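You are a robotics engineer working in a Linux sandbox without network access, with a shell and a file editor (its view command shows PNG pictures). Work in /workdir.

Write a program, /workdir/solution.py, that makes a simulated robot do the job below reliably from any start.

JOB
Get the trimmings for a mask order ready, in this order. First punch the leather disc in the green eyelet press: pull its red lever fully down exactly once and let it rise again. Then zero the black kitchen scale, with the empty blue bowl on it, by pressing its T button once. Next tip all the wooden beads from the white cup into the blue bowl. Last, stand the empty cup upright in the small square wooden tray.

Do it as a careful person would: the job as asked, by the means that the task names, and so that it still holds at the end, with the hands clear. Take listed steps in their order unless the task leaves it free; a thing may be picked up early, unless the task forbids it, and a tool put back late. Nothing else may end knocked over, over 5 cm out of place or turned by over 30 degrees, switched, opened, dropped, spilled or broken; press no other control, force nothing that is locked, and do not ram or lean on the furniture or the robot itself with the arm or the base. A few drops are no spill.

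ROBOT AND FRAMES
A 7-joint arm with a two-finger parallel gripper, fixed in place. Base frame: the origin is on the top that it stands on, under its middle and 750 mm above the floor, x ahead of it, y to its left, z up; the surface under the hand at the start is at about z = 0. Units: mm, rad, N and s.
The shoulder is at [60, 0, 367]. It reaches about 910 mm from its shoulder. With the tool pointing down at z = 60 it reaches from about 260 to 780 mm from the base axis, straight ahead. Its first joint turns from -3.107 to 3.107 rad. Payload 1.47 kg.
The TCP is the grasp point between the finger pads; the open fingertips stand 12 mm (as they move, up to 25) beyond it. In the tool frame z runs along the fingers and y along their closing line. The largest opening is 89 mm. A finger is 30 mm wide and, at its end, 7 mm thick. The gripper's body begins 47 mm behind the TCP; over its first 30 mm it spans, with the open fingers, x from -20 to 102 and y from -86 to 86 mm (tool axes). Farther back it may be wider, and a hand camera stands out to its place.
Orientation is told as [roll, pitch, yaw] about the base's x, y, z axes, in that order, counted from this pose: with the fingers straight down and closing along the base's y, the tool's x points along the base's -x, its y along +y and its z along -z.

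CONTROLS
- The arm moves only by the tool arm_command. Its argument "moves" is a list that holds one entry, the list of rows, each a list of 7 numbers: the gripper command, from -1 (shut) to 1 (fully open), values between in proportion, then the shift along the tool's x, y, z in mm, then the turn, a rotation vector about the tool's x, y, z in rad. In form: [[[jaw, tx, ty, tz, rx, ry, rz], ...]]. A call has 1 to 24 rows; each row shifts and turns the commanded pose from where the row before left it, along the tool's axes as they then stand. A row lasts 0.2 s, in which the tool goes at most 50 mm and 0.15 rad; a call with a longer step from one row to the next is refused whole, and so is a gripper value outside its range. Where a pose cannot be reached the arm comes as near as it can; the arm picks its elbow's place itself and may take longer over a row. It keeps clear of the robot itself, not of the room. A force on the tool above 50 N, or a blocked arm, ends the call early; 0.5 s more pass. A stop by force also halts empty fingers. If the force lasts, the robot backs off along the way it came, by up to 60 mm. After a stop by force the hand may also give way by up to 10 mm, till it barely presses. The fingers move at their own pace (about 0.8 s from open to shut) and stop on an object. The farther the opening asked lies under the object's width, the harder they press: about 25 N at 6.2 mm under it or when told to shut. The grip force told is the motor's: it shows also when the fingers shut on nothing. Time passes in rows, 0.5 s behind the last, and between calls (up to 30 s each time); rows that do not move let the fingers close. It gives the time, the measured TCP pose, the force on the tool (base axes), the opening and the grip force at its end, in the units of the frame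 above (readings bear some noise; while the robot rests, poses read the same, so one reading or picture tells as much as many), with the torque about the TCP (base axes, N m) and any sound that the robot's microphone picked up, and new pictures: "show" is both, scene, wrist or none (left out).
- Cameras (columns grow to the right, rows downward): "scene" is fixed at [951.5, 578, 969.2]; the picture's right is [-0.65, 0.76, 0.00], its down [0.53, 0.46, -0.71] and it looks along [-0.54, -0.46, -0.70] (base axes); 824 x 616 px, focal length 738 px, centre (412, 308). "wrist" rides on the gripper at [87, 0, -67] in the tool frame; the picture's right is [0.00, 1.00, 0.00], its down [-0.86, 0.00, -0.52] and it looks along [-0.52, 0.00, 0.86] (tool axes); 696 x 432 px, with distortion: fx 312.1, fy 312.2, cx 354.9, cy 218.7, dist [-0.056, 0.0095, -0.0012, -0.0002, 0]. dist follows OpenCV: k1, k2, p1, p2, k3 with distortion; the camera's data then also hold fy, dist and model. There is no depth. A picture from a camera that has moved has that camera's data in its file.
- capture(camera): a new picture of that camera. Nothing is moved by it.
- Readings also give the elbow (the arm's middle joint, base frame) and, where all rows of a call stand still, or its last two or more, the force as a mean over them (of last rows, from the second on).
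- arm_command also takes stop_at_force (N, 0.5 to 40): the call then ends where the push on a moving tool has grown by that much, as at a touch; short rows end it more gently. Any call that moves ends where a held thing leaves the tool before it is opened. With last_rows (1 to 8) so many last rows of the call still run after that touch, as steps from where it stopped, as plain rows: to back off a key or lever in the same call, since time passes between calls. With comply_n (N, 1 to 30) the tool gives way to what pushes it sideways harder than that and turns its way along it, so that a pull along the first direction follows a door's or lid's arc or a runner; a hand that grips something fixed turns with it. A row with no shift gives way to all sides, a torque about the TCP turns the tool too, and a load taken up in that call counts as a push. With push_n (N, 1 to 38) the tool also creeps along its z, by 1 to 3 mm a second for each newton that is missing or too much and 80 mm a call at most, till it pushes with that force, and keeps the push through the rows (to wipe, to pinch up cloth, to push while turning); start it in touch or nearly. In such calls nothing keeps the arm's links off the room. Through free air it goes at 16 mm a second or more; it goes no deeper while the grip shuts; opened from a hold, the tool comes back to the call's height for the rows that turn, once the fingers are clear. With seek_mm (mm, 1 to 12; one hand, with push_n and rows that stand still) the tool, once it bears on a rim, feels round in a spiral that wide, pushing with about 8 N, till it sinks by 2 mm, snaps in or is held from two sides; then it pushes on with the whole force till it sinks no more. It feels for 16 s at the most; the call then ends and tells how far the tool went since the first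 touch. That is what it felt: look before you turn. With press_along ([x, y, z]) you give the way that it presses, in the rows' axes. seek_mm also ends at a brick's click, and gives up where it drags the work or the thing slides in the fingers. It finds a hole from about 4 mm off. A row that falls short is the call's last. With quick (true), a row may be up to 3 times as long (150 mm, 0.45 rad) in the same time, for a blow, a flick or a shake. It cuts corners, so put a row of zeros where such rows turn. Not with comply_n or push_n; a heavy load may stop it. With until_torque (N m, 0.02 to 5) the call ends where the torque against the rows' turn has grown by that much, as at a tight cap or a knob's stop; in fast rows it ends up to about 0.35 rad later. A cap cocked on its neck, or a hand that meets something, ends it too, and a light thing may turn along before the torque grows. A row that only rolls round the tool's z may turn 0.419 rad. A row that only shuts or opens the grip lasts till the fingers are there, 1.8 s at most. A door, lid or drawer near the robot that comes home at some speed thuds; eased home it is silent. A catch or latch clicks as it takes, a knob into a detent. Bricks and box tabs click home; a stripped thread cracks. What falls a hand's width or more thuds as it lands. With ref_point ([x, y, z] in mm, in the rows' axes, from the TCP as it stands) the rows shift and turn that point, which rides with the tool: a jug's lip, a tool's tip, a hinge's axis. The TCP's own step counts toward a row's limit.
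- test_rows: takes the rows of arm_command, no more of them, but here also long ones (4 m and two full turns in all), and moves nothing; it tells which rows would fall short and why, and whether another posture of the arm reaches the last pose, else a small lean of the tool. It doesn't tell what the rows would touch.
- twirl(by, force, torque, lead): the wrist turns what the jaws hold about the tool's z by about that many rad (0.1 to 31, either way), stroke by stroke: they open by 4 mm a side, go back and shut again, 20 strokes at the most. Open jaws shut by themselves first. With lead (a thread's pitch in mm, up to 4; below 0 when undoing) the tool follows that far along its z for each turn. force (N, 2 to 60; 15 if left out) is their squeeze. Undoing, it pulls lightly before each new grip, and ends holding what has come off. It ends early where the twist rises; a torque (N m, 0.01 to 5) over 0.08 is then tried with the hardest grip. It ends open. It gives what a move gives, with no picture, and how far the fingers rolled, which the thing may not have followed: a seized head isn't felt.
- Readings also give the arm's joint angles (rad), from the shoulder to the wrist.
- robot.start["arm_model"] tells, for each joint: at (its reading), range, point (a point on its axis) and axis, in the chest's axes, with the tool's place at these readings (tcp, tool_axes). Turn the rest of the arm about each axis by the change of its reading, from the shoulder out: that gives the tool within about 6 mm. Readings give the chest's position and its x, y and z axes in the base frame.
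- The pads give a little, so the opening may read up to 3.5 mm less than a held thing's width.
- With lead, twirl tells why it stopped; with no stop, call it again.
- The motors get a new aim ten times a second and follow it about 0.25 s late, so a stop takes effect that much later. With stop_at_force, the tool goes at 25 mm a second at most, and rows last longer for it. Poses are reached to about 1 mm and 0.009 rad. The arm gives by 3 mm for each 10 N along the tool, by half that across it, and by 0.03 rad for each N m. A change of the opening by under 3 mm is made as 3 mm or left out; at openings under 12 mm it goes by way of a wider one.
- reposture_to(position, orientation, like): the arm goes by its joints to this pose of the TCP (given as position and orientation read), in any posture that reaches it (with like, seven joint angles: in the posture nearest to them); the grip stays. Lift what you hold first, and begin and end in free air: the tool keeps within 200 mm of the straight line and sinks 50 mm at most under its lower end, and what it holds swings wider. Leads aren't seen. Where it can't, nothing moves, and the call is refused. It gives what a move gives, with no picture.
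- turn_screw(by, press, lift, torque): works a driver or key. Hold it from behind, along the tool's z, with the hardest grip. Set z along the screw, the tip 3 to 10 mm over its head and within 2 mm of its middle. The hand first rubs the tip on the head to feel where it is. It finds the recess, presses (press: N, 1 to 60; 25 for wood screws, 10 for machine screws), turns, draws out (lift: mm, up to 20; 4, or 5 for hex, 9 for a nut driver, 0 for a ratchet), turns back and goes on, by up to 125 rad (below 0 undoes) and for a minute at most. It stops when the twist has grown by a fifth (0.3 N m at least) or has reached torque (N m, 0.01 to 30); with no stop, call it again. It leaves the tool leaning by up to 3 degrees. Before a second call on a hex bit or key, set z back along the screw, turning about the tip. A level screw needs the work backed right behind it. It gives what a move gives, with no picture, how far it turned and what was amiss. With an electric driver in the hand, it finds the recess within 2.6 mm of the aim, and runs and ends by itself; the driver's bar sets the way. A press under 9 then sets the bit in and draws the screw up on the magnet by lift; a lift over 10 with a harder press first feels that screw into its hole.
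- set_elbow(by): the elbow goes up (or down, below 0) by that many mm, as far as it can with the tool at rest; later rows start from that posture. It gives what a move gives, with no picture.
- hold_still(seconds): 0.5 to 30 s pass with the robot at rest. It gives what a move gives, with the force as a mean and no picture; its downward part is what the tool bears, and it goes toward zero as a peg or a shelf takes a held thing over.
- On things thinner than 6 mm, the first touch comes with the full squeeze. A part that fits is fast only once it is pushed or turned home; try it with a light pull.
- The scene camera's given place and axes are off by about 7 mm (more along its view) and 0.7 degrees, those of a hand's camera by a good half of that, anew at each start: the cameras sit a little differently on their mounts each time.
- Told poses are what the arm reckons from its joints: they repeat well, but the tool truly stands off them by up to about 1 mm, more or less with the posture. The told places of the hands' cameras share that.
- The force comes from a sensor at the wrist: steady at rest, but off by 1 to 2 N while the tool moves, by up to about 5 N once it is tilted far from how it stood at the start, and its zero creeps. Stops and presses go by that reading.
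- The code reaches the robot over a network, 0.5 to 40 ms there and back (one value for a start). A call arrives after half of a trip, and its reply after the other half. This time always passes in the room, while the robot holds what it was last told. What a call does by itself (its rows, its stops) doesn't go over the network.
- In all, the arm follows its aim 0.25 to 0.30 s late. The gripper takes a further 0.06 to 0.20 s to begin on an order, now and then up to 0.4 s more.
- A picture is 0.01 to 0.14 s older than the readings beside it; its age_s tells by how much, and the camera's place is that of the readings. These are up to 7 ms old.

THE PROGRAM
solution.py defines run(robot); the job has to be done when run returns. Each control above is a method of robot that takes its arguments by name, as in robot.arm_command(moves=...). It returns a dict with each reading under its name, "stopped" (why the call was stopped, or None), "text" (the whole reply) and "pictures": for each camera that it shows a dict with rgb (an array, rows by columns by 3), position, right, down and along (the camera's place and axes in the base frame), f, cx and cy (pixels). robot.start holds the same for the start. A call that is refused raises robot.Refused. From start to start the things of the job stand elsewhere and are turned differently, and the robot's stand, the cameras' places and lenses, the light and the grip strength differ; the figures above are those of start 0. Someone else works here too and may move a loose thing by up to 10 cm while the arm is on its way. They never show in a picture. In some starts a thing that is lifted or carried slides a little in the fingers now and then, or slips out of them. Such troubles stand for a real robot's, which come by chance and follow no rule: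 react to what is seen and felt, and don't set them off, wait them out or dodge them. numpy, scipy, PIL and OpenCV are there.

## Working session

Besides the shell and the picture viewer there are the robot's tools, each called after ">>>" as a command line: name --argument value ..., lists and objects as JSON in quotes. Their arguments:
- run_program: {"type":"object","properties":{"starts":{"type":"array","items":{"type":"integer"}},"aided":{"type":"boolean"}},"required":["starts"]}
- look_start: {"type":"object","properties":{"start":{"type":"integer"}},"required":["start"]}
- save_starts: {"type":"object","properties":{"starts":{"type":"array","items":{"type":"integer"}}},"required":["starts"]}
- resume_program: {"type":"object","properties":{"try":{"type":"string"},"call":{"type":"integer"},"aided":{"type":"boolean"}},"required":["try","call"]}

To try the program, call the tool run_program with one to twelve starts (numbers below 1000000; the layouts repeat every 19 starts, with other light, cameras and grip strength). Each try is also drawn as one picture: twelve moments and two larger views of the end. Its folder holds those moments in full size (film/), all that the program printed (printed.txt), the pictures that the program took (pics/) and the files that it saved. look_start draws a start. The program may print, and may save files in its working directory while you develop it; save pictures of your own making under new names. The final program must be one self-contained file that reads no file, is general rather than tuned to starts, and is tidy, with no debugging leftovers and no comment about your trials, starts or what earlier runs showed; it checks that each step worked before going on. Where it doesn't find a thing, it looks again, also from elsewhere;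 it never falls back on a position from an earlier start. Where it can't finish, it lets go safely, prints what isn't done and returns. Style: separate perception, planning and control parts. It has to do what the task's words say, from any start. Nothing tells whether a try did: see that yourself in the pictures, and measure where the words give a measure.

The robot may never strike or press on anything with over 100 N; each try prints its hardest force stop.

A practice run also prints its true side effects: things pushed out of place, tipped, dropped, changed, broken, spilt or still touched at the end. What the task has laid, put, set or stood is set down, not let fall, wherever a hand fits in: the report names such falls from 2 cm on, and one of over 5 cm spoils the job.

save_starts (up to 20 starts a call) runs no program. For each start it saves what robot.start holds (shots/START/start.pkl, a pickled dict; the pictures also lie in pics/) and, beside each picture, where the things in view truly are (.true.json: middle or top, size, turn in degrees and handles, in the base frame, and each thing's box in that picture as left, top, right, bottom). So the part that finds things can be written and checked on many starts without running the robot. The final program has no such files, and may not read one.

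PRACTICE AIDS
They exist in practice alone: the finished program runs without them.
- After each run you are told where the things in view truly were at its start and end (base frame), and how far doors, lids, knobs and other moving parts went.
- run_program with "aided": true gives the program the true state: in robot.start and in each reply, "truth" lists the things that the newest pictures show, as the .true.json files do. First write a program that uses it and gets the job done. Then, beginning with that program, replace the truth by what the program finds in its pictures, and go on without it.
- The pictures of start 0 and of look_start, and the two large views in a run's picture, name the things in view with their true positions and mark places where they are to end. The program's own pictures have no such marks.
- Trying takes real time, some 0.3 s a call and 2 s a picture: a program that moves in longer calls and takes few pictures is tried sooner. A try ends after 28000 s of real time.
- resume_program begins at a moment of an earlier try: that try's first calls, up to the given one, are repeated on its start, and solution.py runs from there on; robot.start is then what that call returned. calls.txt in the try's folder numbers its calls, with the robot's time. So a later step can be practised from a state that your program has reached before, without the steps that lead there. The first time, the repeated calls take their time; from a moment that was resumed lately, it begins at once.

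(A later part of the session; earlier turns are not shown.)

```bash
cd /workdir && cat parts/1_see.py
```

```text
# ======================================================================================
# Perception
# ======================================================================================

WORK_AREA = ((100.0, 1020.0), (-600.0, 600.0))
OUTLINE_SAMPLES = 60

# A part is a convex body, the mix of red, green and blue in which it stands out, the share
# of its outline that has to be in view, and the convex bodies that may hide it.
Part = namedtuple("Part", "vertices mix needed screens", defaults=[0.6, ()])
Sighting = namedtuple("Sighting", "place support")


@dataclass(eq=False)
class Kind:
    """What a thing looks like."""
    name: str
    top: np.ndarray     # its top outline
    period: float       # the turn after which that repeats; 0 if it is round
    parts: list
    tint: tuple         # the range of (mix - grey) / grey for the colour of its first part
    leeway: float = 8   # how far its height may seem off
    guesses: int = 1    # at how many evenly spread turns the top outline looks much the same


GREY, WHITE = (1 / 3, 1 / 3, 1 / 3), (0, 0, 1)
RED, TEAL, BLUE, WOOD = (2, -2, 0), (-1, 2, 0), (-1, 0, 2), (2, 0, -1)
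PLATE_TOP, TRAY_TOP = slab(162, 95, 13.5, 5, middle=-14.5), slab(TRAY_SIDE, TRAY_SIDE, TRAY_RIM, 11)
DISPLAY_TOP = slab(25, 61, SCALE_HEIGHT + 0.5, 0.5)
HANDLE = Part(on_lever(np.vstack([ring(HANDLE_RADIUS, z, 16) for z in HANDLE_SPAN])), RED)
CUP_BODY = np.vstack([ring(CUP_RADIUS, CUP_HEIGHT), ring(CUP_FOOT_RADIUS, 0)])
BOWL_BODY = np.vstack([ring(BOWL_RADIUS, BOWL_RIM), ring(48, 42), ring(24, SCALE_HEIGHT)])

PLATE = Part(np.vstack([PLATE_TOP, PLATE_TOP * [1, 1, 0.2]]), TEAL, 0.5,
             [block(*solid) for solid in PRESS_FRAME] + [on_lever(block(*LEVER_BAR))])

PRESS = Kind("press", PLATE_TOP, 2 * math.pi, [PLATE, HANDLE], (0, 9), leeway=15, guesses=2)
BOWL = Kind("bowl", ring(BOWL_RADIUS, BOWL_RIM), 0, [Part(BOWL_BODY, BLUE, 0.4)], (0.03, 9))
CUP = Kind("cup", ring(CUP_RADIUS, CUP_HEIGHT), 0, [Part(CUP_BODY, WHITE)], (-1, 1))
LYING_CUP = Kind("cup", slab(CUP_HEIGHT, CUP_RADIUS + CUP_FOOT_RADIUS, LYING_HEIGHT, 3), math.pi / 2,
                 [Part(on_its_side(CUP_BODY), WHITE)], CUP.tint, guesses=4)
TRAY = Kind("tray", TRAY_TOP, math.pi / 2,
            [Part(np.vstack([TRAY_TOP, slab(97, 97, 0, 9)]), WOOD)], (0.12, 9))
DISPLAY = Kind("scale's display", DISPLAY_TOP, math.pi, [Part(DISPLAY_TOP, GREY, 0.55)], (-1, 1))


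def hand_bodies(opening):
    """Convex bodies, in the tool frame, of what the hand's camera sees of the hand."""
    bodies = [block((-25, 25), (-55, 55), (-60, -47))]
    inner, tip = opening / 2, 25 - 13 * (opening / FULL_OPENING) ** 2
    for side in (1, -1):
        knuckle = block((-15, 15), (inner, inner + 20), (tip - 55, tip - 40))
        bodies.append(block((-16, 16), (inner, inner + 11), (tip - 45, tip)) * [1, side, 1])
        bodies.append(np.vstack([knuckle, block((-12, 12), (25, 50 + 0.8 * inner), (-65, -58))]) * [1, side, 1])
    return bodies


class View:
    """One picture of the hand's camera, with the pose that the tool had."""

    def __init__(self, picture, tool, opening):
        self.rgb = np.asarray(picture["rgb"], np.float32)
        self.tool, self.opening = tool, opening
        left, _, right = np.linalg.svd(np.array([picture[k] for k in ("right", "down", "along")], float))
        self.told = np.array(picture["position"], float), left @ right
        self.origin, self.axes = self.told
        self.focal = np.array([picture["f"], picture.get("fy", picture["f"])], float)
        self.centre = np.array([picture["cx"], picture["cy"]], float)
        self.distortion = np.array(picture.get("dist", np.zeros(5)), float)
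        self.channels = {}
        self.clear = np.ones(self.rgb.shape[:2], np.uint8)
        for body in hand_bodies(opening):
            self.clear &= 1 - self.cover(body @ tool[1].T + tool[0], 11)

    def correct(self, mount):
        """Apply the mount's error: a shift in mm and a turn in mrad, in the camera's axes."""
        self.origin = self.told[0] + mount[:3] @ self.told[1]
        self.axes = turned(mount[3:] * 1e-3) @ self.told[1]

    def project(self, points):
        local = (np.asarray(points, float) - self.origin) @ self.axes.T
        depth = np.maximum(local[..., 2], 1e-3)
        x, y = np.clip(local[..., 0] / depth, -2, 2), np.clip(local[..., 1] / depth, -2, 2)
        k1, k2, p1, p2, k3 = self.distortion
        r2 = x * x + y * y
        gain = 1 + r2 * (k1 + r2 * (k2 + r2 * k3))
        bent = [x * gain + 2 * p1 * x * y + p2 * (r2 + 2 * x * x), y * gain + p1 * (r2 + 2 * y * y) + 2 * p2 * x * y]
        return np.stack(bent, -1) * self.focal + self.centre

    def on_level(self, pixels, z):
        """Where the rays through the pixels meet the height z."""
        bent = ((pixels - self.centre) / self.focal).reshape(-1, 1, 2)
        flat = cv2.undistortPoints(bent, np.eye(3), self.distortion).reshape(-1, 2)
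        rays = np.column_stack([flat, np.ones(len(flat))]) @ self.axes
        return self.origin + rays * ((z - self.origin[2]) / rays[:, 2:])

    def cover(self, body, margin):
        """Mask of the pixels that a convex body covers."""
        mask = np.zeros(self.clear.shape, np.uint8)
        hull = cv2.convexHull(np.round(self.project(body)).astype(np.int32))
        cv2.fillConvexPoly(mask, hull, 1)
        cv2.polylines(mask, [hull], True, 1, 2 * margin + 1)
        return mask

    def without(self, body, margin):
        """This view with what a body covers left out."""
        view = copy.copy(self)
        view.clear = self.clear & (1 - self.cover(body, margin))
        return view

    def whole(self):
        """This view with nothing left out, for what lies before the fingers."""
        view = copy.copy(self)
        view.clear = np.ones_like(self.clear)
        return view

    def channel(self, mix):
        if mix not in self.channels:
            mixed = np.maximum(self.rgb @ np.array(mix, np.float32), 0)
            self.channels[mix] = cv2.GaussianBlur(mixed, (0, 0), 0.6)
        return self.channels[mix]

    @staticmethod
    def sample(image, pixels, how=cv2.INTER_LINEAR):
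        grid = np.atleast_2d(pixels[..., 0]).astype(np.float32), np.atleast_2d(pixels[..., 1]).astype(np.float32)
        return cv2.remap(image, *grid, how).reshape(pixels.shape[:-1] + image.shape[2:])

    def shows(self, pixels):
        inside = np.all((pixels > 2) & (pixels < np.array(self.clear.shape[::-1]) - 3), -1)
        return inside & (self.sample(self.clear, pixels, cv2.INTER_NEAREST) > 0)

    def from_above(self, mix, grid):
        """The picture laid on a grid of points, and where it shows them."""
        pixels = self.project(grid)
        return self.sample(self.channel(mix), pixels), self.shows(pixels)


def level_grid(area, z, step):
    xs, ys = np.meshgrid(np.arange(*area[0], step), np.arange(*area[1], step))
    return np.stack([xs, ys, np.full(xs.shape, float(z))], -1)


def around(point, radius):
    return (point[0] - radius, point[0] + radius), (point[1] - radius, point[1] + radius)


def band_pass(image, coarse):
    return cv2.GaussianBlur(image, (0, 0), 1) - cv2.GaussianBlur(image, (0, 0), coarse)


def contrast(inside, outside):
    return (inside - outside) / (inside + outside + 20)


# ---- The camera's mount, from the table's pattern as several views show it ----

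def table_pattern(view, grid):
    """Band-passed top view of the table, and where nothing else is in it."""
    light, shown = view.from_above(GREY, grid)
    pattern = band_pass(np.log(light + 8), 7)
    steep = np.linalg.norm(grid[..., :2] - view.origin[:2], axis=-1) < 1.3 * view.origin[2]
    return pattern, shown & steep & (np.abs(pattern) < 0.45)


def pattern_shifts(first, second, reach, half=18):
    """Rows of (column, row, column shift, row shift) for patches found in both patterns."""
    usable = cv2.erode((first[1] & second[1]).astype(np.uint8), np.ones((2 * half + 1,) * 2, np.uint8))
    wide, found = half + reach, []
    for row, col in product(*(range(wide, size - wide, 20) for size in usable.shape)):
        if not usable[row, col]:
            continue
        match = cv2.matchTemplate(second[0][row - wide:row + wide + 1, col - wide:col + wide + 1],
                                  first[0][row - half:row + half + 1, col - half:col + half + 1],
                                  cv2.TM_CCOEFF_NORMED)
        _, peak, _, (x, y) = cv2.minMaxLoc(match)
        if peak < 0.7 or not (0 < x < 2 * reach and 0 < y < 2 * reach):
            continue
        before, after = match[[y, y - 1], [x - 1, x]], match[[y, y + 1], [x + 1, x]]
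        sharpness = 2 * peak - before - after
        if sharpness.min() > 0.01:
            found.append([col, row, *(np.array([x, y]) - reach + (after - before) / (2 * sharpness))])
    return np.array(found).reshape(-1, 4)


def fit_mount(views, mount, reaches):
    """The mount error with which the views agree best on the table."""
    step = 1.5
    grid = level_grid(WORK_AREA, 0, step)
    for reach in reaches:
        for view in views:
            view.correct(mount)
        patterns, pairs = [table_pattern(view, grid) for view in views], []
        for i, j in product(range(len(views)), repeat=2):
            shifts = pattern_shifts(patterns[i], patterns[j], reach) if i < j else ()
            if len(shifts):
                here = grid[shifts[:, 1].astype(int), shifts[:, 0].astype(int)]
                there = here + np.pad(shifts[:, 2:] * step, ((0, 0), (0, 1)))
                pairs.append((views[i], views[i].project(here), views[j], views[j].project(there)))

        def misfit(error):
            for view in views:
                view.correct(error)
            gaps = [(a.on_level(u, 0) - b.on_level(v, 0))[:, :2].ravel() for a, u, b, v in pairs]
            return np.concatenate(gaps + [error / [3, 3, 3, 5, 5, 5]])

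        for scale in (3.0, 0.8):
            mount = least_squares(misfit, mount, loss="cauchy", f_scale=scale).x
    for view in views:
        view.correct(mount)
    return mount


# ---- Finding things by their outlines ----

def along_outline(corners, count):
    """Even samples of a convex polygon: the corners beside each, its share between them, its normal."""
    edges = np.roll(corners, -1, 0) - corners
    lengths = np.linalg.norm(edges, axis=1) + 1e-9
    ends = np.cumsum(lengths)
    way = (np.arange(count) + 0.5) / count * ends[-1]
    k = np.searchsorted(ends, way)
    normals = edges[k][:, ::-1] * [1, -1] / lengths[k, None]
    normals *= np.sign(np.sum(normals * (corners[k] - corners.mean(0)), 1))[:, None]
    return k, (k + 1) % len(corners), (1 - (ends[k] - way) / lengths[k])[:, None], normals


def outline_votes(view, kind, area, step, keep):
    """The places at which most of the kind's top outline is brighter inside than outside."""
    grid = level_grid(area, kind.top[0, 2], step)
    light, shown = view.from_above(kind.parts[0].mix, grid)
    a, b, share, normals = along_outline(kind.top[:, :2], 32)
    points = kind.top[a, :2] * (1 - share) + kind.top[b, :2] * share
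    pad = math.ceil(np.linalg.norm(points, axis=1).max() / step) + 4
    padded = np.pad(np.where(shown, light, np.nan), pad, constant_values=np.nan)
    rows, cols = light.shape
    best, best_yaw = np.zeros(light.shape), np.zeros(light.shape)
    for yaw in np.arange(0, kind.period or 1e-3, 6 * DEG):
        axes = turned(UP * yaw)[:2, :2]
        votes = np.zeros(light.shape, np.float32)
        for point, normal in zip(points @ axes.T / step + pad, normals @ axes.T):
            (x0, y0), (x1, y1) = np.round([point - 1.4 * normal, point + 1.6 * normal]).astype(int)
            edge = contrast(padded[y0:y0 + rows, x0:x0 + cols], padded[y1:y1 + rows, x1:x1 + cols])
            votes += np.where(np.isnan(edge), 0.06, np.clip(edge, 0, 0.3))
        best_yaw[votes > best] = yaw
        best = np.maximum(best, votes)
    places = []
    for _ in range(keep):
        row, col = np.unravel_index(best.argmax(), best.shape)
        if best[row, col] < 0.3 * 0.3 * len(points):
            break
        places.append(np.array([*grid[row, col, :2], best_yaw[row, col]]))
        cv2.circle(best, (int(col), int(row)), int(20 / step), 0, -1)
    return places


def seek_edges(view, part, to_base, reach):
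    """Silhouette points of a part that the view shows, with the edges found within reach of them."""
    pixels = view.project(to_base(part.vertices))
    hull = cv2.convexHull(pixels.astype(np.float32), returnPoints=False)[:, 0]
    a, b, share, normals = along_outline(pixels[hull], OUTLINE_SAMPLES)
    points = part.vertices[hull[a]] * (1 - share) + part.vertices[hull[b]] * share
    expected = view.project(to_base(points))
    offsets = np.arange(-reach - 1.5, reach + 1.6, 0.25)
    lines = expected[:, None] + offsets[:, None] * normals[:, None]
    shown = view.shows(lines[:, [0, len(offsets) // 2, -1]]).all(1)
    for body in part.screens:
        shown &= view.sample(view.cover(to_base(body), 3), expected, cv2.INTER_NEAREST) == 0
    light = view.sample(view.channel(part.mix), lines)
    inside, outside, offsets = light[:, :-12], light[:, 12:], offsets[6:-6]
    pick = ((inside - outside) / np.sqrt(inside + outside + 20) * (1 - 0.3 * (offsets / reach) ** 2)).argmax(1)
    strong = contrast(inside, outside)[np.arange(len(pick)), pick] > 0.08
    good = shown & strong & (np.abs(offsets[pick]) < reach)
    return points[good], (expected + offsets[pick, None] * normals)[good], normals[good], shown.sum()


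def fit_parts(views, parts, mover, values, stiffness=0.01, reaches=(9, 5, 3)):
    """Fit the values from which mover(points, values) puts the parts into the base frame.

    The stiffness holds them to those given. Also gives, for each part, the share of its
    outline that edges bear out.
    """
    start = np.array(values, float)
    for reach in reaches:
        found = [(k, view, *seek_edges(view, part, lambda p: mover(p, values), reach))
                 for view, (k, part) in product(views, enumerate(parts))]

        def gaps(trial):
            return [np.sum((view.project(mover(points, trial)) - edges) * normals, 1)
                    for _, view, points, edges, normals, _ in found]

        values = least_squares(lambda trial: np.concatenate(gaps(trial) + [(trial - start) * stiffness]),
                               values, loss="cauchy", f_scale=reach / 3, max_nfev=12).x
    borne, shown = np.zeros(len(parts)), np.zeros(len(parts))
    for (k, view, *_, count), gap in zip(found, gaps(values)):
        size = np.ptp(view.project(mover(parts[k].vertices, values)), axis=0).min()
        borne[k] += np.sum(np.abs(gap) < 1.2 + 0.006 * size)
        shown[k] += count
    return values, borne / np.maximum(shown, [part.needed * OUTLINE_SAMPLES for part in parts])


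def tint(views, kind, place):
    """How much the colour just inside the kind's top outline leans toward its mix."""
    middle = kind.top.mean(0)
    points = placed(np.vstack([middle + (kind.top - middle) * share for share in (0.7, 0.85)]), place)
    values = []
    for view in views:
        pixels = view.project(points)
        colours = view.sample(view.rgb, pixels)[view.shows(pixels)]
        values += list(colours @ kind.parts[0].mix / (colours.mean(1) + 1) - 1)
    return np.percentile(values, 65) if values else -9


def examine(views, kind, place):
    """Fit a kind of thing near a place; the support is 0 if it has the wrong height or colour."""
    values, support = fit_parts(views, kind.parts, lambda points, v: placed(points, v) + UP * v[3],
                                np.r_[place, 0], stiffness=np.array([0.01, 0.01, 0.01 if kind.period else 1000, 0.4]))
    place = values[:3]
    fitting = abs(values[3]) < kind.leeway and kind.tint[0] < tint(views, kind, place) < kind.tint[1]
    return Sighting(place, support.min() * fitting)


def search(views, kind, area=WORK_AREA, step=3.0, least=0.6):
    """The place (x, y, yaw) of the best match for a kind of thing, or None."""
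    tried, best = [], Sighting(None, least)
    for view in views:
        for place in outline_votes(view, kind, area, step, keep=4):
            for turn in np.arange(kind.guesses) * 2 * math.pi / kind.guesses:
                middle = kind.top.mean(0)
                guess = np.array([*(placed(middle, place) - placed(middle, [0, 0, place[2] + turn]))[:2],
                                  place[2] + turn])
                if any(apart(guess, other) < 5 and abs(wrapped(guess[2] - other[2])) < 0.1 for other in tried):
                    continue
                tried.append(guess)
                best = max(best, examine(views, kind, guess), key=lambda sighting: sighting.support)
    return best.place
```

```bash
cd /workdir && cat parts/2_see.py
```

```text
def relocate(views, kind, place):
    """Where a thing is now that was at the given place; None if the views don't show it."""
    sighting = examine(views, kind, place)
    if sighting.support > 0.8:
        return sighting.place
    found = search(views, kind, around(place, 190), 1.5 if kind is DISPLAY else 2.5, max(0.6, sighting.support))
    return sighting.place if found is None and sighting.support > 0.6 else found


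def find_cup(views):
    """Whether the cup stands or lies, as its kind, and its place or None."""
    place = search(views, CUP)
    support = 0 if place is None else examine(views, CUP, place).support
    lying = search(views, LYING_CUP, least=max(support, 0.75)) if support < 0.85 else None
    return (CUP, place) if lying is None else (LYING_CUP, lying)


# ---- Closer looks: the lever, the display and the cup in the hand ----

def lever_is_up(views, press):
    shift, support = fit_parts(views, [HANDLE], lambda points, by: placed(points, press + [*by, 0]), np.zeros(2))
    return support[0] > 0.5 and np.linalg.norm(shift) < 10


def facing_away(display, bowl):
    """The display's place with its x axis pointing away from the bowl."""
    flipped = (display[:2] - bowl[:2]) @ heading(display[2])[:2] < 0
    return display + [0, 0, math.pi * flipped]


def lies_within(point, place, area):
    """Whether a point lies in an area that is told in the frame of a thing at the given place."""
    local = placed(at_height(point - place, 0), [0, 0, -place[2]])
    return all(low < value < high for value, (low, high) in zip(local, area))


def find_button(view, display):
    """The middle of the letter T, if it shows about where the display's place puts it."""
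    grid = placed(level_grid(around(BUTTON, 26), BUTTON[2], 0.5), display)
    light, shown = view.from_above(GREY, grid)
    letter = np.zeros((27, 27), np.float32)
    letter[5:22, 4:8] = letter[11:16, 4:23] = 1
    match = cv2.matchTemplate(band_pass(light, 4), band_pass(letter, 4), cv2.TM_CCOEFF_NORMED)
    _, peak, _, (col, row) = cv2.minMaxLoc(match)
    return grid[row + 13, col + 13] if peak > 0.56 and shown[row + 13, col + 13] else None


def reads_zero(view, display):
    """Whether the text is as short as "0 g"; None if it can't be made out."""
    step = 0.5
    light, shown = view.from_above(GREY, placed(level_grid(((-8, 5), (-27, 27)), SCALE_HEIGHT, step), display))
    paper = cv2.morphologyEx(light, cv2.MORPH_CLOSE, np.ones((25, 1), np.uint8))
    whole_lines = shown.all(0)
    darkness = ((paper - light) / (paper + 15) * whole_lines).max(1)
    if whole_lines.mean() < 0.7 or darkness.max() < 0.15:
        return None
    inked = np.flatnonzero(darkness > 0.3 * darkness.max())
    span, middle = (inked[-1] - inked[0]) * step, (inked[-1] + inked[0]) / 2 * step - 27
    return bool(span < 36) if span > 24 and abs(middle) < 3.5 else None


def held_points(points, hold, tool):
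    """Points of the held cup in the base frame."""
    return ((points - UP * CUP_HEIGHT) @ lean(0, hold.tilt) + hold.rim) @ tool[1].T + tool[0]


def measure_hold(view, hold):
    """How the cup sits between the fingers, also if it has slid; None if its rim isn't seen there."""
    def mover(points, rim):
        return held_points(points, Hold(rim, hold.tilt), view.tool)

    axis, upward = UP @ lean(0, hold.tilt), UP @ view.tool[1]
    found, least = None, 0.5
    for distance, way in [(0, axis), *product((10, 20, 30, 40, -10), (axis, upward, (axis + upward) / 2))]:
        rim, (support,) = fit_parts([view.whole()], CUP.parts, mover, hold.rim - distance * way, reaches=(16, 9, 5, 3))
        if support > least:
            found, least = Hold(rim, hold.tilt), support + 0.05
        if support > 0.78:
            break
    return found


def beads_in_cup(view, hold):
    """Whether anything of a bead's size, coloured or dark, shows inside the held cup."""
    inside = view.cover(held_points(ring(CUP_RADIUS - 7, CUP_HEIGHT), hold, view.tool), 0)
    rgb, grey = cv2.GaussianBlur(view.rgb, (0, 0), 1.5), cv2.GaussianBlur(view.channel(GREY), (0, 0), 1.5)
    warmth = (rgb[..., 0] - rgb[..., 2]) / (rgb[..., 0] + 25)
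    dark = grey + 8 < 0.52 * (cv2.morphologyEx(grey, cv2.MORPH_CLOSE, disc(35)) + 8)
    spots = ((warmth > 0.39) | dark) * inside * view.clear
    return bool(cv2.morphologyEx(spots, cv2.MORPH_OPEN, disc(9)).any())


# ---- Whatever else stands on the table ----

def disc(size):
    return cv2.getStructuringElement(cv2.MORPH_ELLIPSE, (size, size))


def thing_bodies(kind, place):
    """Convex bodies that make up a thing."""
    if kind is PRESS:
        bodies = [block(*PRESS_PLATE)] + PLATE.screens
    else:
        bodies = [block(*SCALE_BODY) if kind is DISPLAY else kind.parts[0].vertices]
    return [placed(body, place) for body in bodies]


def edge_agreement(views, known, grid, levels):
    """For each level over each point of the grid, how well the views agree on some edge there."""
    edges, agreement = [], []
    for view in views:
        light = np.log(view.channel(GREY) + 20)
        unknown = np.max([view.cover(body, 8) for body in known], 0) == 0
        edges.append(np.where(unknown, band_pass(light, 4), np.nan))
    for z in levels:
        laid = []
        for view, image in zip(views, edges):
            pixels = view.project(grid + UP * z)
            steep = np.linalg.norm(grid[..., :2] - view.origin[:2], axis=-1) < 1.1 * view.origin[2]
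            laid.append(np.where(view.shows(pixels) & steep, view.sample(image, pixels), np.nan))
        count, total, power = np.sum(~np.isnan(laid), 0), np.nansum(laid, 0), np.nansum(np.square(laid), 0)
        shared = (total ** 2 - power) / np.maximum(count - 1, 1) * (count >= 3)
        agreement.append(cv2.blur(shared, (7, 7)) / (cv2.blur(power, (7, 7)) + 0.01))
    return np.array(agreement, np.float32)


def clutter_heights(views, known, grid, step):
    """Over each point of the grid, the height of what stands there; 0 where the views see through to the table."""
    levels = np.arange(0, 91, 6)
    agreement = edge_agreement(views, known, grid, levels)
    table, most, heights = agreement[:2].max(0), agreement.max(0), levels[agreement.argmax(0)]
    raised = most > np.maximum(table + 0.15, 0.4)
    for view in views:
        behind = view.origin + (grid - view.origin) * (view.origin[2] / (view.origin[2] - heights))[..., None]
        raised &= view.sample(table, (behind - grid[0, 0])[..., :2] / step) < most + 0.1
    return heights * cv2.morphologyEx(raised.astype(np.uint8), cv2.MORPH_OPEN, disc(3))


def clutter_points(views, known):
    """Points that fill what stands on the table besides the known bodies; tall things get a margin."""
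    step = 3
    grid = level_grid(WORK_AREA, 0, step)
    heights, points = clutter_heights(views, known, grid, step), []
    for z in range(12, 91, 6):
        filled = cv2.dilate((heights >= z).astype(np.uint8), disc(7 if z >= 60 else 1))
        points.append(grid[::2, ::2][filled[::2, ::2] > 0] + UP * (z + 4))
    return np.vstack(points)
```

```bash
cd /workdir && cat parts/3_plan.py
```

```text
# ======================================================================================
# Planning
# ======================================================================================

GATE_HEIGHT, GATE_RADIUS = 500.0, 580.0     # where the arm may change its posture freely
UNSEEN_HEIGHT = 340.0                       # what stands behind the surveyed area is taken to be this tall
GRIP_HEIGHT, GRIP_SHORT = 32.0, 2.0         # of the TCP: over the cup's foot; short of its axis
GRIP_OPENING = 81.0
STANDING_TILTS, LYING_TILTS = np.array([56, 48]) * DEG, np.array([73, 64, 54]) * DEG
HOVER, CARRY_HEIGHT = 70.0, 180.0           # of the TCP over a grip; of the rim over the table
FORK_RADIUS, FORK_SLANT = 187.0, 20 * DEG   # where and how the fingers straddle the lever
FORK_WIDE, FORK_NARROW = 58.0, 34.0         # their openings on the way there and in the pull
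BUTTON_ROOM, BOWL_SHIFT = 84.0, 45.0        # from the bowl's middle: what the fingers need; the most it is moved
PINCH, PINCH_OPENING = np.array([-4.0, 0.0, 17.0]), 28.0    # where the pads hold the bowl's wall
FULL_TIP, UTMOST_TIP = 124 * DEG, 132 * DEG
GOOD, UNFIT = 1.0, 100.0                    # costs: not worth bettering; not to be taken

# A way of taking the cup: the hand's azimuth, the tilt of the hold, and how much higher than usual.
Grip = namedtuple("Grip", "azimuth tilt rise")
# A way of doing a step: what was chosen, and the poses that the tool goes through.
Route = namedtuple("Route", "choice poses")
# A route with its cost, and the postures in which it begins (None: as the arm stands) and ends.
Plan = namedtuple("Plan", "cost choice poses posture end")


# ---- Poses for the steps ----

def survey_pose(azimuth, radius):
    """The camera looks down from high over the table, and back at the base when close in."""
    tilt = np.interp(radius, [330, 560], [15, 25]) * DEG
    return at_height(SHOULDER + heading(azimuth) * radius, GATE_HEIGHT), lean(azimuth, tilt)


def gate_over(pose):
    """A pose high over the given one, drawn in to where the arm is at ease: further, if the wrist leans out."""
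    outward = heading(bearing(pose[0]))
    leaning = max(0, -pose[1][:, 2] @ outward)
    out = min(max(apart(pose[0], SHOULDER), 380), GATE_RADIUS - 400 * leaning)
    return at_height(SHOULDER + outward * out, GATE_HEIGHT), pose[1]


def rise_routes(pose):
    """Ways from a pose up to its gate: straight, up first, or back along the fingers first."""
    firsts = [UP * 100, UP * 40, UP * 60 - pose[1][:, 2] * 80]
    return [Route(None, [shifted(pose, by), gate_over(shifted(pose, by))]) for by in firsts]


def fork_pose(press, angle, back=0.0):
    """The fingers astride the lever's handle, coming from its end."""
    axis, along = heading(press[2] + math.pi / 2), placed(on_lever(UP, angle), press) - placed(on_lever(0 * UP), press)
    z = axis * math.sin(FORK_SLANT) - along * math.cos(FORK_SLANT)
    x = axis * math.cos(FORK_SLANT) + along * math.sin(FORK_SLANT)
    return placed(on_lever(UP * FORK_RADIUS, angle), press) - z * back, np.column_stack([x, np.cross(z, x), z])


def fork_arc(press, first, last, step=5 * DEG):
    count = math.ceil(abs(last - first) / step)
    return [fork_pose(press, angle) for angle in np.linspace(first, last, count + 1)[1:]]


def fork_angle(press, position):
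    """The lever's angle at which the fork has this position."""
    offset = position - at_height(press, PIVOT_HEIGHT)
    return math.atan2(offset @ heading(press[2]), offset[2])


def lever_routes(press):
    poses = [fork_pose(press, LEVER_UP, 100), fork_pose(press, LEVER_UP)]
    return [Route(None, poses + fork_arc(press, LEVER_UP, LEVER_DOWN + 3 * DEG))]


def fingertip_pose(point, azimuth):
    axes = lean(azimuth, 28 * DEG)
    return point - axes @ SHUT_FINGERTIP, axes


def display_look(display, azimuth, height):
    """A pose from which the display and the button are seen past the shut fingers."""
    return fingertip_pose(placed(BUTTON * [1, 0.3, 1], display) - heading(azimuth) * 105 + UP * height, azimuth)


def hover_poses(point, azimuth):
    """The last poses before the fingers go down on a point, both higher than the bowl's rim."""
    return [fingertip_pose(point + offset, azimuth) for offset in (UP * 80 - heading(azimuth) * 50, UP * 55)]


def azimuths_toward(point):
    return bearing(point) + np.arange(-75, 76, 25) * DEG


def button_routes(display):
    button = placed(BUTTON, display)
    return [Route(azimuth, [display_look(display, azimuth, 190), display_look(display, azimuth, 90),
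                            *hover_poses(button, azimuth), fingertip_pose(button + UP * 12, azimuth)])
            for azimuth in azimuths_toward(button)]


def pinch_pose(bowl, azimuth, side):
    """The fingers astride the bowl's wall, on its left (side 1) or its right (side -1)."""
    axes = turned(-side * BOWL_FLARE * heading(azimuth)) @ lean(azimuth, 28 * DEG)
    wall = at_height(bowl, BOWL_RIM - 7) + heading(azimuth + side * math.pi / 2) * (BOWL_RADIUS - 3)
    return wall - axes @ PINCH, axes


def shift_poses(bowl, display, azimuth, side):
    """For taking the bowl by its wall toward the pan's middle.

    The poses: where the bowl shows; over its wall; astride that; at its new place; clear of it.
    """
    way = at_height(placed(PAN_MIDDLE, display) - bowl, 0)
    way *= BOWL_SHIFT / max(np.linalg.norm(way), BOWL_SHIFT)
    pinch = pinch_pose(bowl, azimuth, side)
    back = -pinch[1][:, 2] * 40
    return [shifted(pinch, by) for by in (UP * 70 - heading(azimuth) * 70, back, 0, way, way + back)]


def shift_routes(bowl, display):
    return [Route(choice, shift_poses(bowl, display, *choice)) for choice in product(azimuths_toward(bowl), (1, -1))]


def peek_routes(display, azimuth):
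    """Ways to poses from which the display is seen aslant, under a bowl that overhangs it."""
    routes, middle = [], at_height(display, SCALE_HEIGHT)
    for swing, slant in product((0, -0.6, 0.6), (45 * DEG, 35 * DEG)):
        position, axes = display_look(display, azimuth + swing, 110)
        turn = turned(heading(display[2] + math.pi / 2) * slant)
        routes.append(Route(None, [(middle + turn @ (position - middle), turn @ axes)]))
    return routes


def fresh_hold(tilt):
    return Hold(lean(0, tilt).T @ [GRIP_SHORT, 0, CUP_HEIGHT - GRIP_HEIGHT], tilt)


def slide(hold):
    """How much lower the cup sits in the fingers than in a fresh hold."""
    return (lean(0, hold.tilt) @ (fresh_hold(hold.tilt).rim - hold.rim))[2]


def footing(hold):
    """The upright hold with the same foot: a cup that slides forward leans, and its foot lags behind."""
    ahead = lean(0, hold.tilt)[0]
    return Hold(hold.rim - 0.6 * (hold.rim @ ahead - GRIP_SHORT) * ahead, hold.tilt)


def cup_place(hold, pose):
    """Where the held cup's rim is, and the azimuth of the hand."""
    return pose[0] + pose[1] @ hold.rim, math.atan2(pose[1][0, 1], -pose[1][1, 1])


def cup_tip(hold, pose):
    """How far the held cup is tipped."""
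    return hold.tilt - math.atan2(pose[1][2, 0], -pose[1][2, 2])


def cup_pose(hold, rim, azimuth, tip=0.0):
    """The tool pose that puts the rim's middle there, with the cup tipped toward the azimuth."""
    axes = lean(azimuth, hold.tilt - tip)
    return rim - axes @ hold.rim, axes


def pour_pose(hold, bowl, azimuths, tip):
    """The lip over the bowl and as low as the cup's wall and the hand's camera allow.

    Before any bead can leave, the hand swings from the first azimuth to the second and
    keeps high enough for the cup to slide in the fingers without meeting the bowl.
    """
    degrees = tip / DEG
    azimuth = np.interp(degrees, [0, 45], azimuths)
    height = np.interp(degrees, [0, 30, 45, 62, 75, 90, 105, 120, 140], [106, 92, 78, 32, 18, 12, 12, 13, 25])
    height += max(slide(hold), 0) * max(-math.cos(tip), 0)
    short = np.interp(degrees, [0, 60, 90, 120, 140], [10, 14, 18, 14, 8])
    lip = at_height(bowl, BOWL_RIM + height) - heading(azimuth) * short
    rim = lip - CUP_RADIUS * (heading(azimuth) * math.cos(tip) - UP * math.sin(tip))
    pose = cup_pose(hold, rim, azimuth, tip)
    camera_room = (pose[0] + pose[1] @ CAMERA)[2] - CAMERA_RADIUS - SCALE_HEIGHT
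    return shifted(pose, UP * max(0, 16 - camera_room))


def pour_arc(hold, bowl, azimuths, first, last, step=6 * DEG):
    count = max(1, math.ceil(abs(last - first) / step))
    return [pour_pose(hold, bowl, azimuths, tip) for tip in np.linspace(first, last, count + 1)[1:]]


def grip_pose(kind, place, grip):
    """The pose for a grip of the standing or lying cup, and the hold that comes of it."""
    if kind is CUP:
        rim, azimuth, tip = at_height(place, CUP_HEIGHT), grip.azimuth, 0
    else:
        rim, azimuth, tip = placed(on_its_side(UP * CUP_HEIGHT), place), place[2], LYING_TIP
    pose = shifted(cup_pose(fresh_hold(grip.tilt), rim, azimuth, tip), UP * grip.rise)
    return pose, Hold((rim - pose[0]) @ pose[1], grip.tilt)


def grip_routes(kind, place, rise):
    tilts, azimuths = (STANDING_TILTS, np.arange(-180, 180, 15) * DEG) if kind is CUP else (LYING_TILTS, place[2:])
    grips = [Grip(azimuth, tilt, rise) for tilt, azimuth in product(tilts, azimuths)]
    return [Route(grip, [shifted(pose, UP * HOVER), pose])
            for grip in grips for pose, _ in [grip_pose(kind, place, grip)]]


def carry_ways(hold, pose, goal_pose):
    """Ways for the upright cup from one pose to over another: straight, or by a side."""
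    (start, azimuth), (goal, goal_azimuth) = cup_place(hold, pose), cup_place(hold, goal_pose)
    height = max(CARRY_HEIGHT, start[2])
    side = np.cross(UP, goal - start) / max(apart(goal, start), 1)
    swing = wrapped(goal_azimuth - azimuth)
    return [[cup_pose(hold, at_height(start, height), azimuth),
             cup_pose(hold, at_height((start + goal) / 2 + side * detour, height), azimuth + swing * share),
             cup_pose(hold, at_height(goal, CARRY_HEIGHT), goal_azimuth)]
            for detour, share in ((0, 0.5), (110, 0.25), (-110, 0.25))]


def pour_routes(hold, pose, bowl):
    """The choice is the pour's two azimuths; the first three poses carry the cup to the bowl."""
    routes = []
    for side, first, second in product((-1, 1), (25, 55, 85), (90, 120, 150)):
        azimuths = bearing(bowl) + side * np.array([first, second]) * DEG
        upright = pour_pose(hold, bowl, azimuths, 0)
        pour = [upright] + pour_arc(hold, bowl, azimuths, 0, UTMOST_TIP, 12 * DEG)
        routes += [Route(azimuths, way + pour) for way in carry_ways(hold, pose, upright)]
    return routes


def tray_spot(tray):
    """Where the cup's rim goes: over the tray's middle, or a little nearer if that is far out."""
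    nearer = np.interp(apart(tray, SHOULDER), [780, 840], [0, 9])
    return at_height(tray, TRAY_FLOOR + CUP_HEIGHT) - heading(bearing(tray)) * nearer


def landing(hold, spot):
    """Where the rim is once the cup stands or, if it sits too high in the fingers, the hand is down."""
    (position, axes), balls = cup_pose(hold, UP * CUP_HEIGHT, 0), hand_balls(2 * CUP_FOOT_RADIUS)
    lowest = position[2] + np.min(balls[:, :3] @ axes[2] - balls[:, 3])
    return spot + UP * max(0, 2.5 - lowest)


def stand_routes(hold, spot, pose=None, short=170):
    """Ways to stand the cup on a spot; the choice is the hand's azimuth there.

    The last three poses: short of the spot, so that it shows beyond the cup; over it; on it.
    """
    routes = []
    for azimuth in bearing(spot) + np.arange(-180, 180, 15) * DEG:
        rims = at_height(spot - heading(azimuth) * short, CARRY_HEIGHT), spot + UP * HOVER, landing(hold, spot)
        poses = [cup_pose(hold, rim, azimuth) for rim in rims]
        ways = [[]] if pose is None else carry_ways(hold, pose, poses[0])
        routes += [Route(azimuth, way + poses) for way in ways]
    return routes


# ---- What is in the way, and what must keep clear of it ----

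def upright_cylinder(place, radius, top, step=6.0):
    points = block((-radius, radius), (-radius, radius), (0, top), step)
    rim = [ring(radius, z, math.ceil(2 * math.pi * radius / step)) for z in np.arange(top, 0, -step)]
    return np.vstack(rim + [points[np.hypot(points[:, 0], points[:, 1]) < radius]]) + at_height(place, 0)


def robot_points():
    return np.vstack([block((-110, 165), (-120, 220), (0, 125), 15), upright_cylinder((-55, 177), 25, 900, 15)])


def press_points(press, with_lever=True):
    solids = [block(*solid, 6) for solid in [PRESS_PLATE] + PRESS_FRAME]
    if with_lever:
        solids.append(on_lever(block(*LEVER_BAR, 6)))
    return placed(np.vstack(solids), press)


def thing_points(kind, place):
    if kind is PRESS:
        return press_points(place)
    if kind is DISPLAY:
        return placed(block(*SCALE_BODY, 8), place)
    if kind is TRAY:
        return placed(block((-52, 52), (-52, 52), (0, TRAY_RIM), 8), place)
    vertices = kind.parts[0].vertices
    return upright_cylinder(place, np.hypot(*vertices.T[:2]).max(), vertices[:, 2].max())


def hand_balls(opening, hold=None):
    """Rows of (x, y, z, radius, room wanted) that cover the hand, and a held cup, in the tool frame."""
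    half = opening / 2
    tip = 25 - 13 * (opening / FULL_OPENING) ** 2
    sided = [(x, half + 3, tip - 7, 8) for x in (-8, 8)]
    sided += [(0, half + 4, tip - 24, 15), (0, half + 10, tip - 44, 18), (0, 0.6 * half + 43, -62, 20),
              (0, 27, -72, 32), (0, 22, -120, 38)]
    balls = [(x, y * side, z, radius, 14) for x, y, z, radius in sided for side in (1, -1)]
    balls += [(-44, 0, -97, 20, 16), (-44, 0, -115, 20, 16), (*CAMERA, CAMERA_RADIUS, 14), (58, 0, -110, 14, 14)]
    balls += [(0, 0, -back, 48, 30) for back in (165, 210, 255)]
    if hold is not None:
        wall = np.vstack([ring(CUP_RADIUS - 3, -3, 10), ring(CUP_FOOT_RADIUS - 3, 14 - CUP_HEIGHT, 6)])
        balls += [(*point, 3, 6) for point in wall @ lean(0, hold.tilt) + hold.rim]
    return np.array(balls, float)


class ArmModel:
    """The arm's kinematics, for many postures at once."""

    def __init__(self, start):
        model = start["arm_model"]
        chest, origin = np.array(start["chest axes"]).T, np.array(start["chest position"])
        self.at, self.limits = np.array(model["at"]), np.array(model["range"]).T
        self.points, self.axes = np.array(model["point"]) @ chest.T + origin, np.array(model["axis"]) @ chest.T
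        self.tool = chest @ model["tcp"] + origin, chest @ np.array(model["tool_axes"]).T

    def chain(self, joints):
        """The tool's position and axes, and each joint's point and axis."""
        turn, shift, points, axes = np.tile(np.eye(3), (len(joints), 1, 1)), 0.0, [], []
        for point, axis, angle in zip(self.points, self.axes, (joints - self.at).T):
            points.append(turn @ point + shift)
            axes.append(turn @ axis)
            turn = turn @ turned(angle[:, None] * axis)
            shift = points[-1] - turn @ point
        return turn @ self.tool[0] + shift, turn @ self.tool[1], np.stack(points, 1), np.stack(axes, 1)

    def toward(self, joints, positions, tools, liked=None):
        """One least-motion step toward the poses, and how far off (mm) the tool was before it."""
        tcp, tool, points, axes = self.chain(joints)
        twist = Rotation.from_matrix(tools @ tool.transpose(0, 2, 1)).as_rotvec()
        error = np.hstack([(positions - tcp) / 300, twist])[..., None]
        columns = np.concatenate([np.cross(axes, tcp[:, None] - points) / 300, axes], 2)
        jacobian = columns.transpose(0, 2, 1)
        inverse = columns @ np.linalg.inv(jacobian @ columns + 1e-4 * np.eye(6))
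        drift = 0.1 * ((joints if liked is None else liked) - joints)[..., None]
        step = (drift + inverse @ (error - jacobian @ drift))[..., 0]
        step *= np.minimum(1, 0.3 / (np.abs(step).max(1, keepdims=True) + 1e-9))
        return np.clip(joints + step, *self.limits), 300 * np.linalg.norm(error[..., 0], axis=1)

    def postures(self, poses, swivels, wrists):
        """For each pose, postures with the elbow swivelled and the wrist rolled in several ways."""
        seeds, which = [], []
        for (k, (position, tool)), swivel, wrist in product(enumerate(poses), swivels, wrists):
            azimuth = bearing(position - 250 * tool[:, 2])
            roll = wrapped(azimuth - math.atan2(tool[0, 1], -tool[1, 1]) - wrist)
            seeds.append([azimuth + swivel * 0.6, 0.2, -swivel, 1.6, wrist, 1.0, np.clip(roll, -2.8, 2.8)])
            which.append(k)
        positions, tools = (np.array([poses[k][part] for k in which]) for part in (0, 1))
        joints = seeds = np.array(seeds)
        for count in range(40):
            joints, miss = self.toward(joints, positions, tools, seeds if count < 32 else None)
        return joints[miss < 1], np.array(which)[miss < 1]

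    def swing(self, first, last, arch, stoop):
        """Postures a short way apart, from one to another, by which hand and wrist rise instead of sinking.

        The upper arm stoops forward on the way, which takes the elbow off what stands behind it.
        """
        share = np.linspace(0, 1, 2 + int(np.abs(last - first).max() / 0.7))[:, None]
        joints, wanted = first + share * (last - first), None
        if stoop:
            joints = np.insert(joints, [1, -1], [first, last], axis=0)
            share = np.insert(share, [1, -1], [[0], [1]], axis=0)
            joints[1:-1, [1, 3]] += np.clip(-joints[1:-1, [1]], 0, stoop) * [1, -1]
        for _ in range(12):
            tcp, tool, points, axes = self.chain(joints)
            spots = np.stack([tcp, tcp - 250 * tool[:, :, 2]], 1)
            if wanted is None:
                wanted = spots[0, :, 2] + share * (spots[-1, :, 2] - spots[0, :, 2]) + arch * np.sin(math.pi * share)
            lifts = np.cross(axes[:, None], spots[:, :, None] - points[:, None])[..., 2]
            lack = np.maximum(wanted - spots[..., 2], 0)[..., None]
            step = lifts.transpose(0, 2, 1) @ np.linalg.solve(lifts @ lifts.transpose(0, 2, 1) + 900 * np.eye(2), lack)
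            joints = np.clip(joints + 0.6 * step[..., 0], *self.limits)
        return joints

    def balls(self, joints, hand):
        """Middles, radii and room wanted of the balls that cover the hand and the arm."""
        tcp, tool, points, axes = self.chain(joints)
        elbow, wrist, forearm = points[:, 3], points[:, 5], axes[:, 4]
        arm = [(wrist - back * forearm, 52) for back in range(0, 281, 56)]
        arm += [(wrist - 65 * axes[:, 5] - back * forearm, 45) for back in (0, 50, 100)]
        arm += [(elbow, 65), (elbow + 60 * axes[:, 3], 55)]
        middles = np.concatenate([tcp[:, None] + hand[:, :3] @ tool.transpose(0, 2, 1),
                                  np.stack([middle for middle, _ in arm], 1)], 1)
        return middles, np.r_[hand[:, 3], [radius for _, radius in arm]], np.r_[hand[:, 4], [55] * len(arm)]


class Planner:
    """Ranks routes by how the arm would fare on them among the given obstacles."""

    def __init__(self, model, obstacles, hand):
        self.model, self.tree, self.hand = model, cKDTree(obstacles), hand

    def crowding(self, joints):
        """For each posture and ball: 0 with all the room wanted, 1 at a touch."""
        middles, radii, wanted = self.model.balls(joints, self.hand)
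        heights = middles[..., 2]
        unseen = np.hypot(np.maximum(middles[..., 0] - WORK_AREA[0][0], 0), np.maximum(heights - UNSEEN_HEIGHT, 0))
        room = np.min([self.tree.query(middles, distance_upper_bound=120)[0], heights, unseen], 0)
        offsets = middles[:, :len(self.hand)] - SHOULDER
        column = np.linalg.norm(np.maximum(offsets, [-np.inf, -np.inf, 0]), axis=-1) - 75
        room[:, :len(self.hand)] = np.minimum(room[:, :len(self.hand)], column)
        return np.maximum(0, 1 - (room - radii) / wanted)

    def follow(self, joints, ways, lenient=False):
        """The cost of each way from the posture beside it, and the posture in which it ends.

        If lenient, what seems to touch at the outset is no hindrance as long as it gets no worse.
        """
        paths = [subdivide(way, 30, 0.12) for way in ways]
        joints, lengths = joints.copy(), np.array([len(path[0]) for path in paths])
        crowding = self.crowding(joints)
        allowed = np.maximum(1, lenient * (crowding + 0.1))
        cost, strain, haste = np.zeros((3, len(ways)))
        for k in range(lengths.max()):
            live = np.flatnonzero((k < lengths) & (cost < UNFIT))
            if not len(live):
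                break
            positions, tools = (np.array([paths[i][part][k] for i in live]) for part in (0, 1))
            after = joints[live]
            for _ in range(3):
                after, miss = self.model.toward(after, positions, tools)
            near, step = self.crowding(after), after - joints[live]
            spare = np.minimum(after - self.model.limits[0], self.model.limits[1] - after).min(1)
            crowding[live] = np.maximum(crowding[live], near)
            strain[live] = np.maximum(strain[live], 1 - spare / 0.35)
            haste[live] = np.maximum(haste[live], np.abs(step).max(1) / 0.2 - 1)
            cost[live] += 0.1 * np.linalg.norm(step, axis=1) + UNFIT * ((miss > 2) | (near > allowed[live]).any(1))
            joints[live] = after
        return cost + 4 * np.sum(np.minimum(crowding, 1) ** 2, 1) + 6 * strain ** 2 + 3 * haste, joints

    def from_here(self, joints, pose, routes):
        """Plans that go on from where the arm stands, best first."""
        ways = [[pose] + route.poses for route in routes]
        costs, ends = self.follow(np.tile(joints, (len(routes), 1)), ways, lenient=True)
        return self.ranked([Plan(cost, *route, None, end) for cost, route, end in zip(costs, routes, ends)])

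    def from_gate(self, routes, swivels=(0, -0.6, 0.6), wrists=(0, -1.6, 1.6)):
        """Plans that begin with a new posture high over the route, best first.

        The postures are chosen at the routes' ends and followed backward.
        """
        ways = [route.poses[::-1] + [gate_over(route.poses[0])] for route in routes]
        ends, which = self.model.postures([way[0] for way in ways], swivels, wrists)
        if not len(which):
            return []
        costs, postures = self.follow(ends, [ways[k] for k in which])
        costs += 0.3 * np.abs(ends[:, 2]) + 0.1 * np.abs(ends[:, 4])
        return self.ranked([Plan(cost, *routes[k], first, last)
                            for cost, k, first, last in zip(costs, which, postures, ends)])

    def elbow_may_rise(self, joints, pose):
        """Whether the arm has room to swing its elbow up while the tool stays at a pose."""
        swing = [joints[None]]
        for _ in range(30):
            upright = swing[-1] * [1, -6, 1, 1, 1, 1, 1]
            swing.append(self.model.toward(swing[-1], pose[0][None], pose[1][None], upright)[0])
        crowding = self.crowding(np.vstack(swing))
        return np.all(crowding < np.maximum(crowding[0] + 0.1, 0.6))

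    def easiest(self, pose):
        """The posture for a pose that has the most room, with the elbow up if that makes no difference."""
        postures = self.model.postures([pose], (0, -0.7, 0.7, -1.4, 1.4), [0])[0]
        return postures[np.argmin(self.crowding(postures).max(1) + 0.1 * np.abs(postures[:, 2]))]

    def stations(self, first, last):
        """The postures by which the arm gets from first to last with the most room."""
        def crowding(swing):
            near = self.crowding(np.vstack([np.linspace(a, b, 7) for a, b in zip(swing, swing[1:])]))
            return np.max(near - np.maximum(near[[0, -1]].max(0) - 0.6, 0))

        swings = [self.model.swing(first, last, arch, stoop) for stoop, arch in product((0, 0.5, 1), (0, 60, 140))]
        swing = min(swings, key=lambda swing: crowding(swing) + 0.01 * len(swing))
        if crowding(swing) > 0.95:
            raise Setback("no clear way to another posture")
        return swing[1:][np.abs(np.diff(swing, axis=0)).max(1) > 0.01]

    @staticmethod
    def ranked(plans):
        return sorted((plan for plan in plans if plan.cost < UNFIT), key=lambda plan: plan.cost)


def plan_button(planner, display, bowl):
    """Plans for the button, best first; the bowl is better kept in view if the hand doesn't come over it."""
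    away = at_height(placed(BUTTON, display) - bowl, 0)
    away /= np.linalg.norm(away)
    plans = planner.from_gate(button_routes(display))
    return sorted(plans, key=lambda plan: plan.cost + 2 * max(0, heading(plan.choice) @ away))


def plan_grip(model, obstacles, kind, place, onward):
    """The best grip of the cup from which onward(hold, pose) has a route that fits too.

    A higher grip holds less safely, and is for where the usual one has no room.
    """
    best, least, tried = None, UNFIT, []
    for rise in (0, 9):
        for plan in Planner(model, obstacles, hand_balls(GRIP_OPENING)).from_gate(grip_routes(kind, place, rise)):
            if plan.cost + GOOD > least or len(tried) == 60:
                break
            if any(plan.choice == other.choice and np.abs(plan.end - other.end).max() < 0.4 for other in tried):
                continue
            tried.append(plan)
            pose, hold = grip_pose(kind, place, plan.choice)
            planner = Planner(model, obstacles, hand_balls(2 * CUP_RADIUS, hold))
            sequels = planner.from_here(plan.end, pose, onward(hold, pose))
            if sequels and plan.cost + sequels[0].cost < least:
                best, least = plan, plan.cost + sequels[0].cost
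        if best is not None:
            return best
    raise Setback("no clear way to the cup")
```

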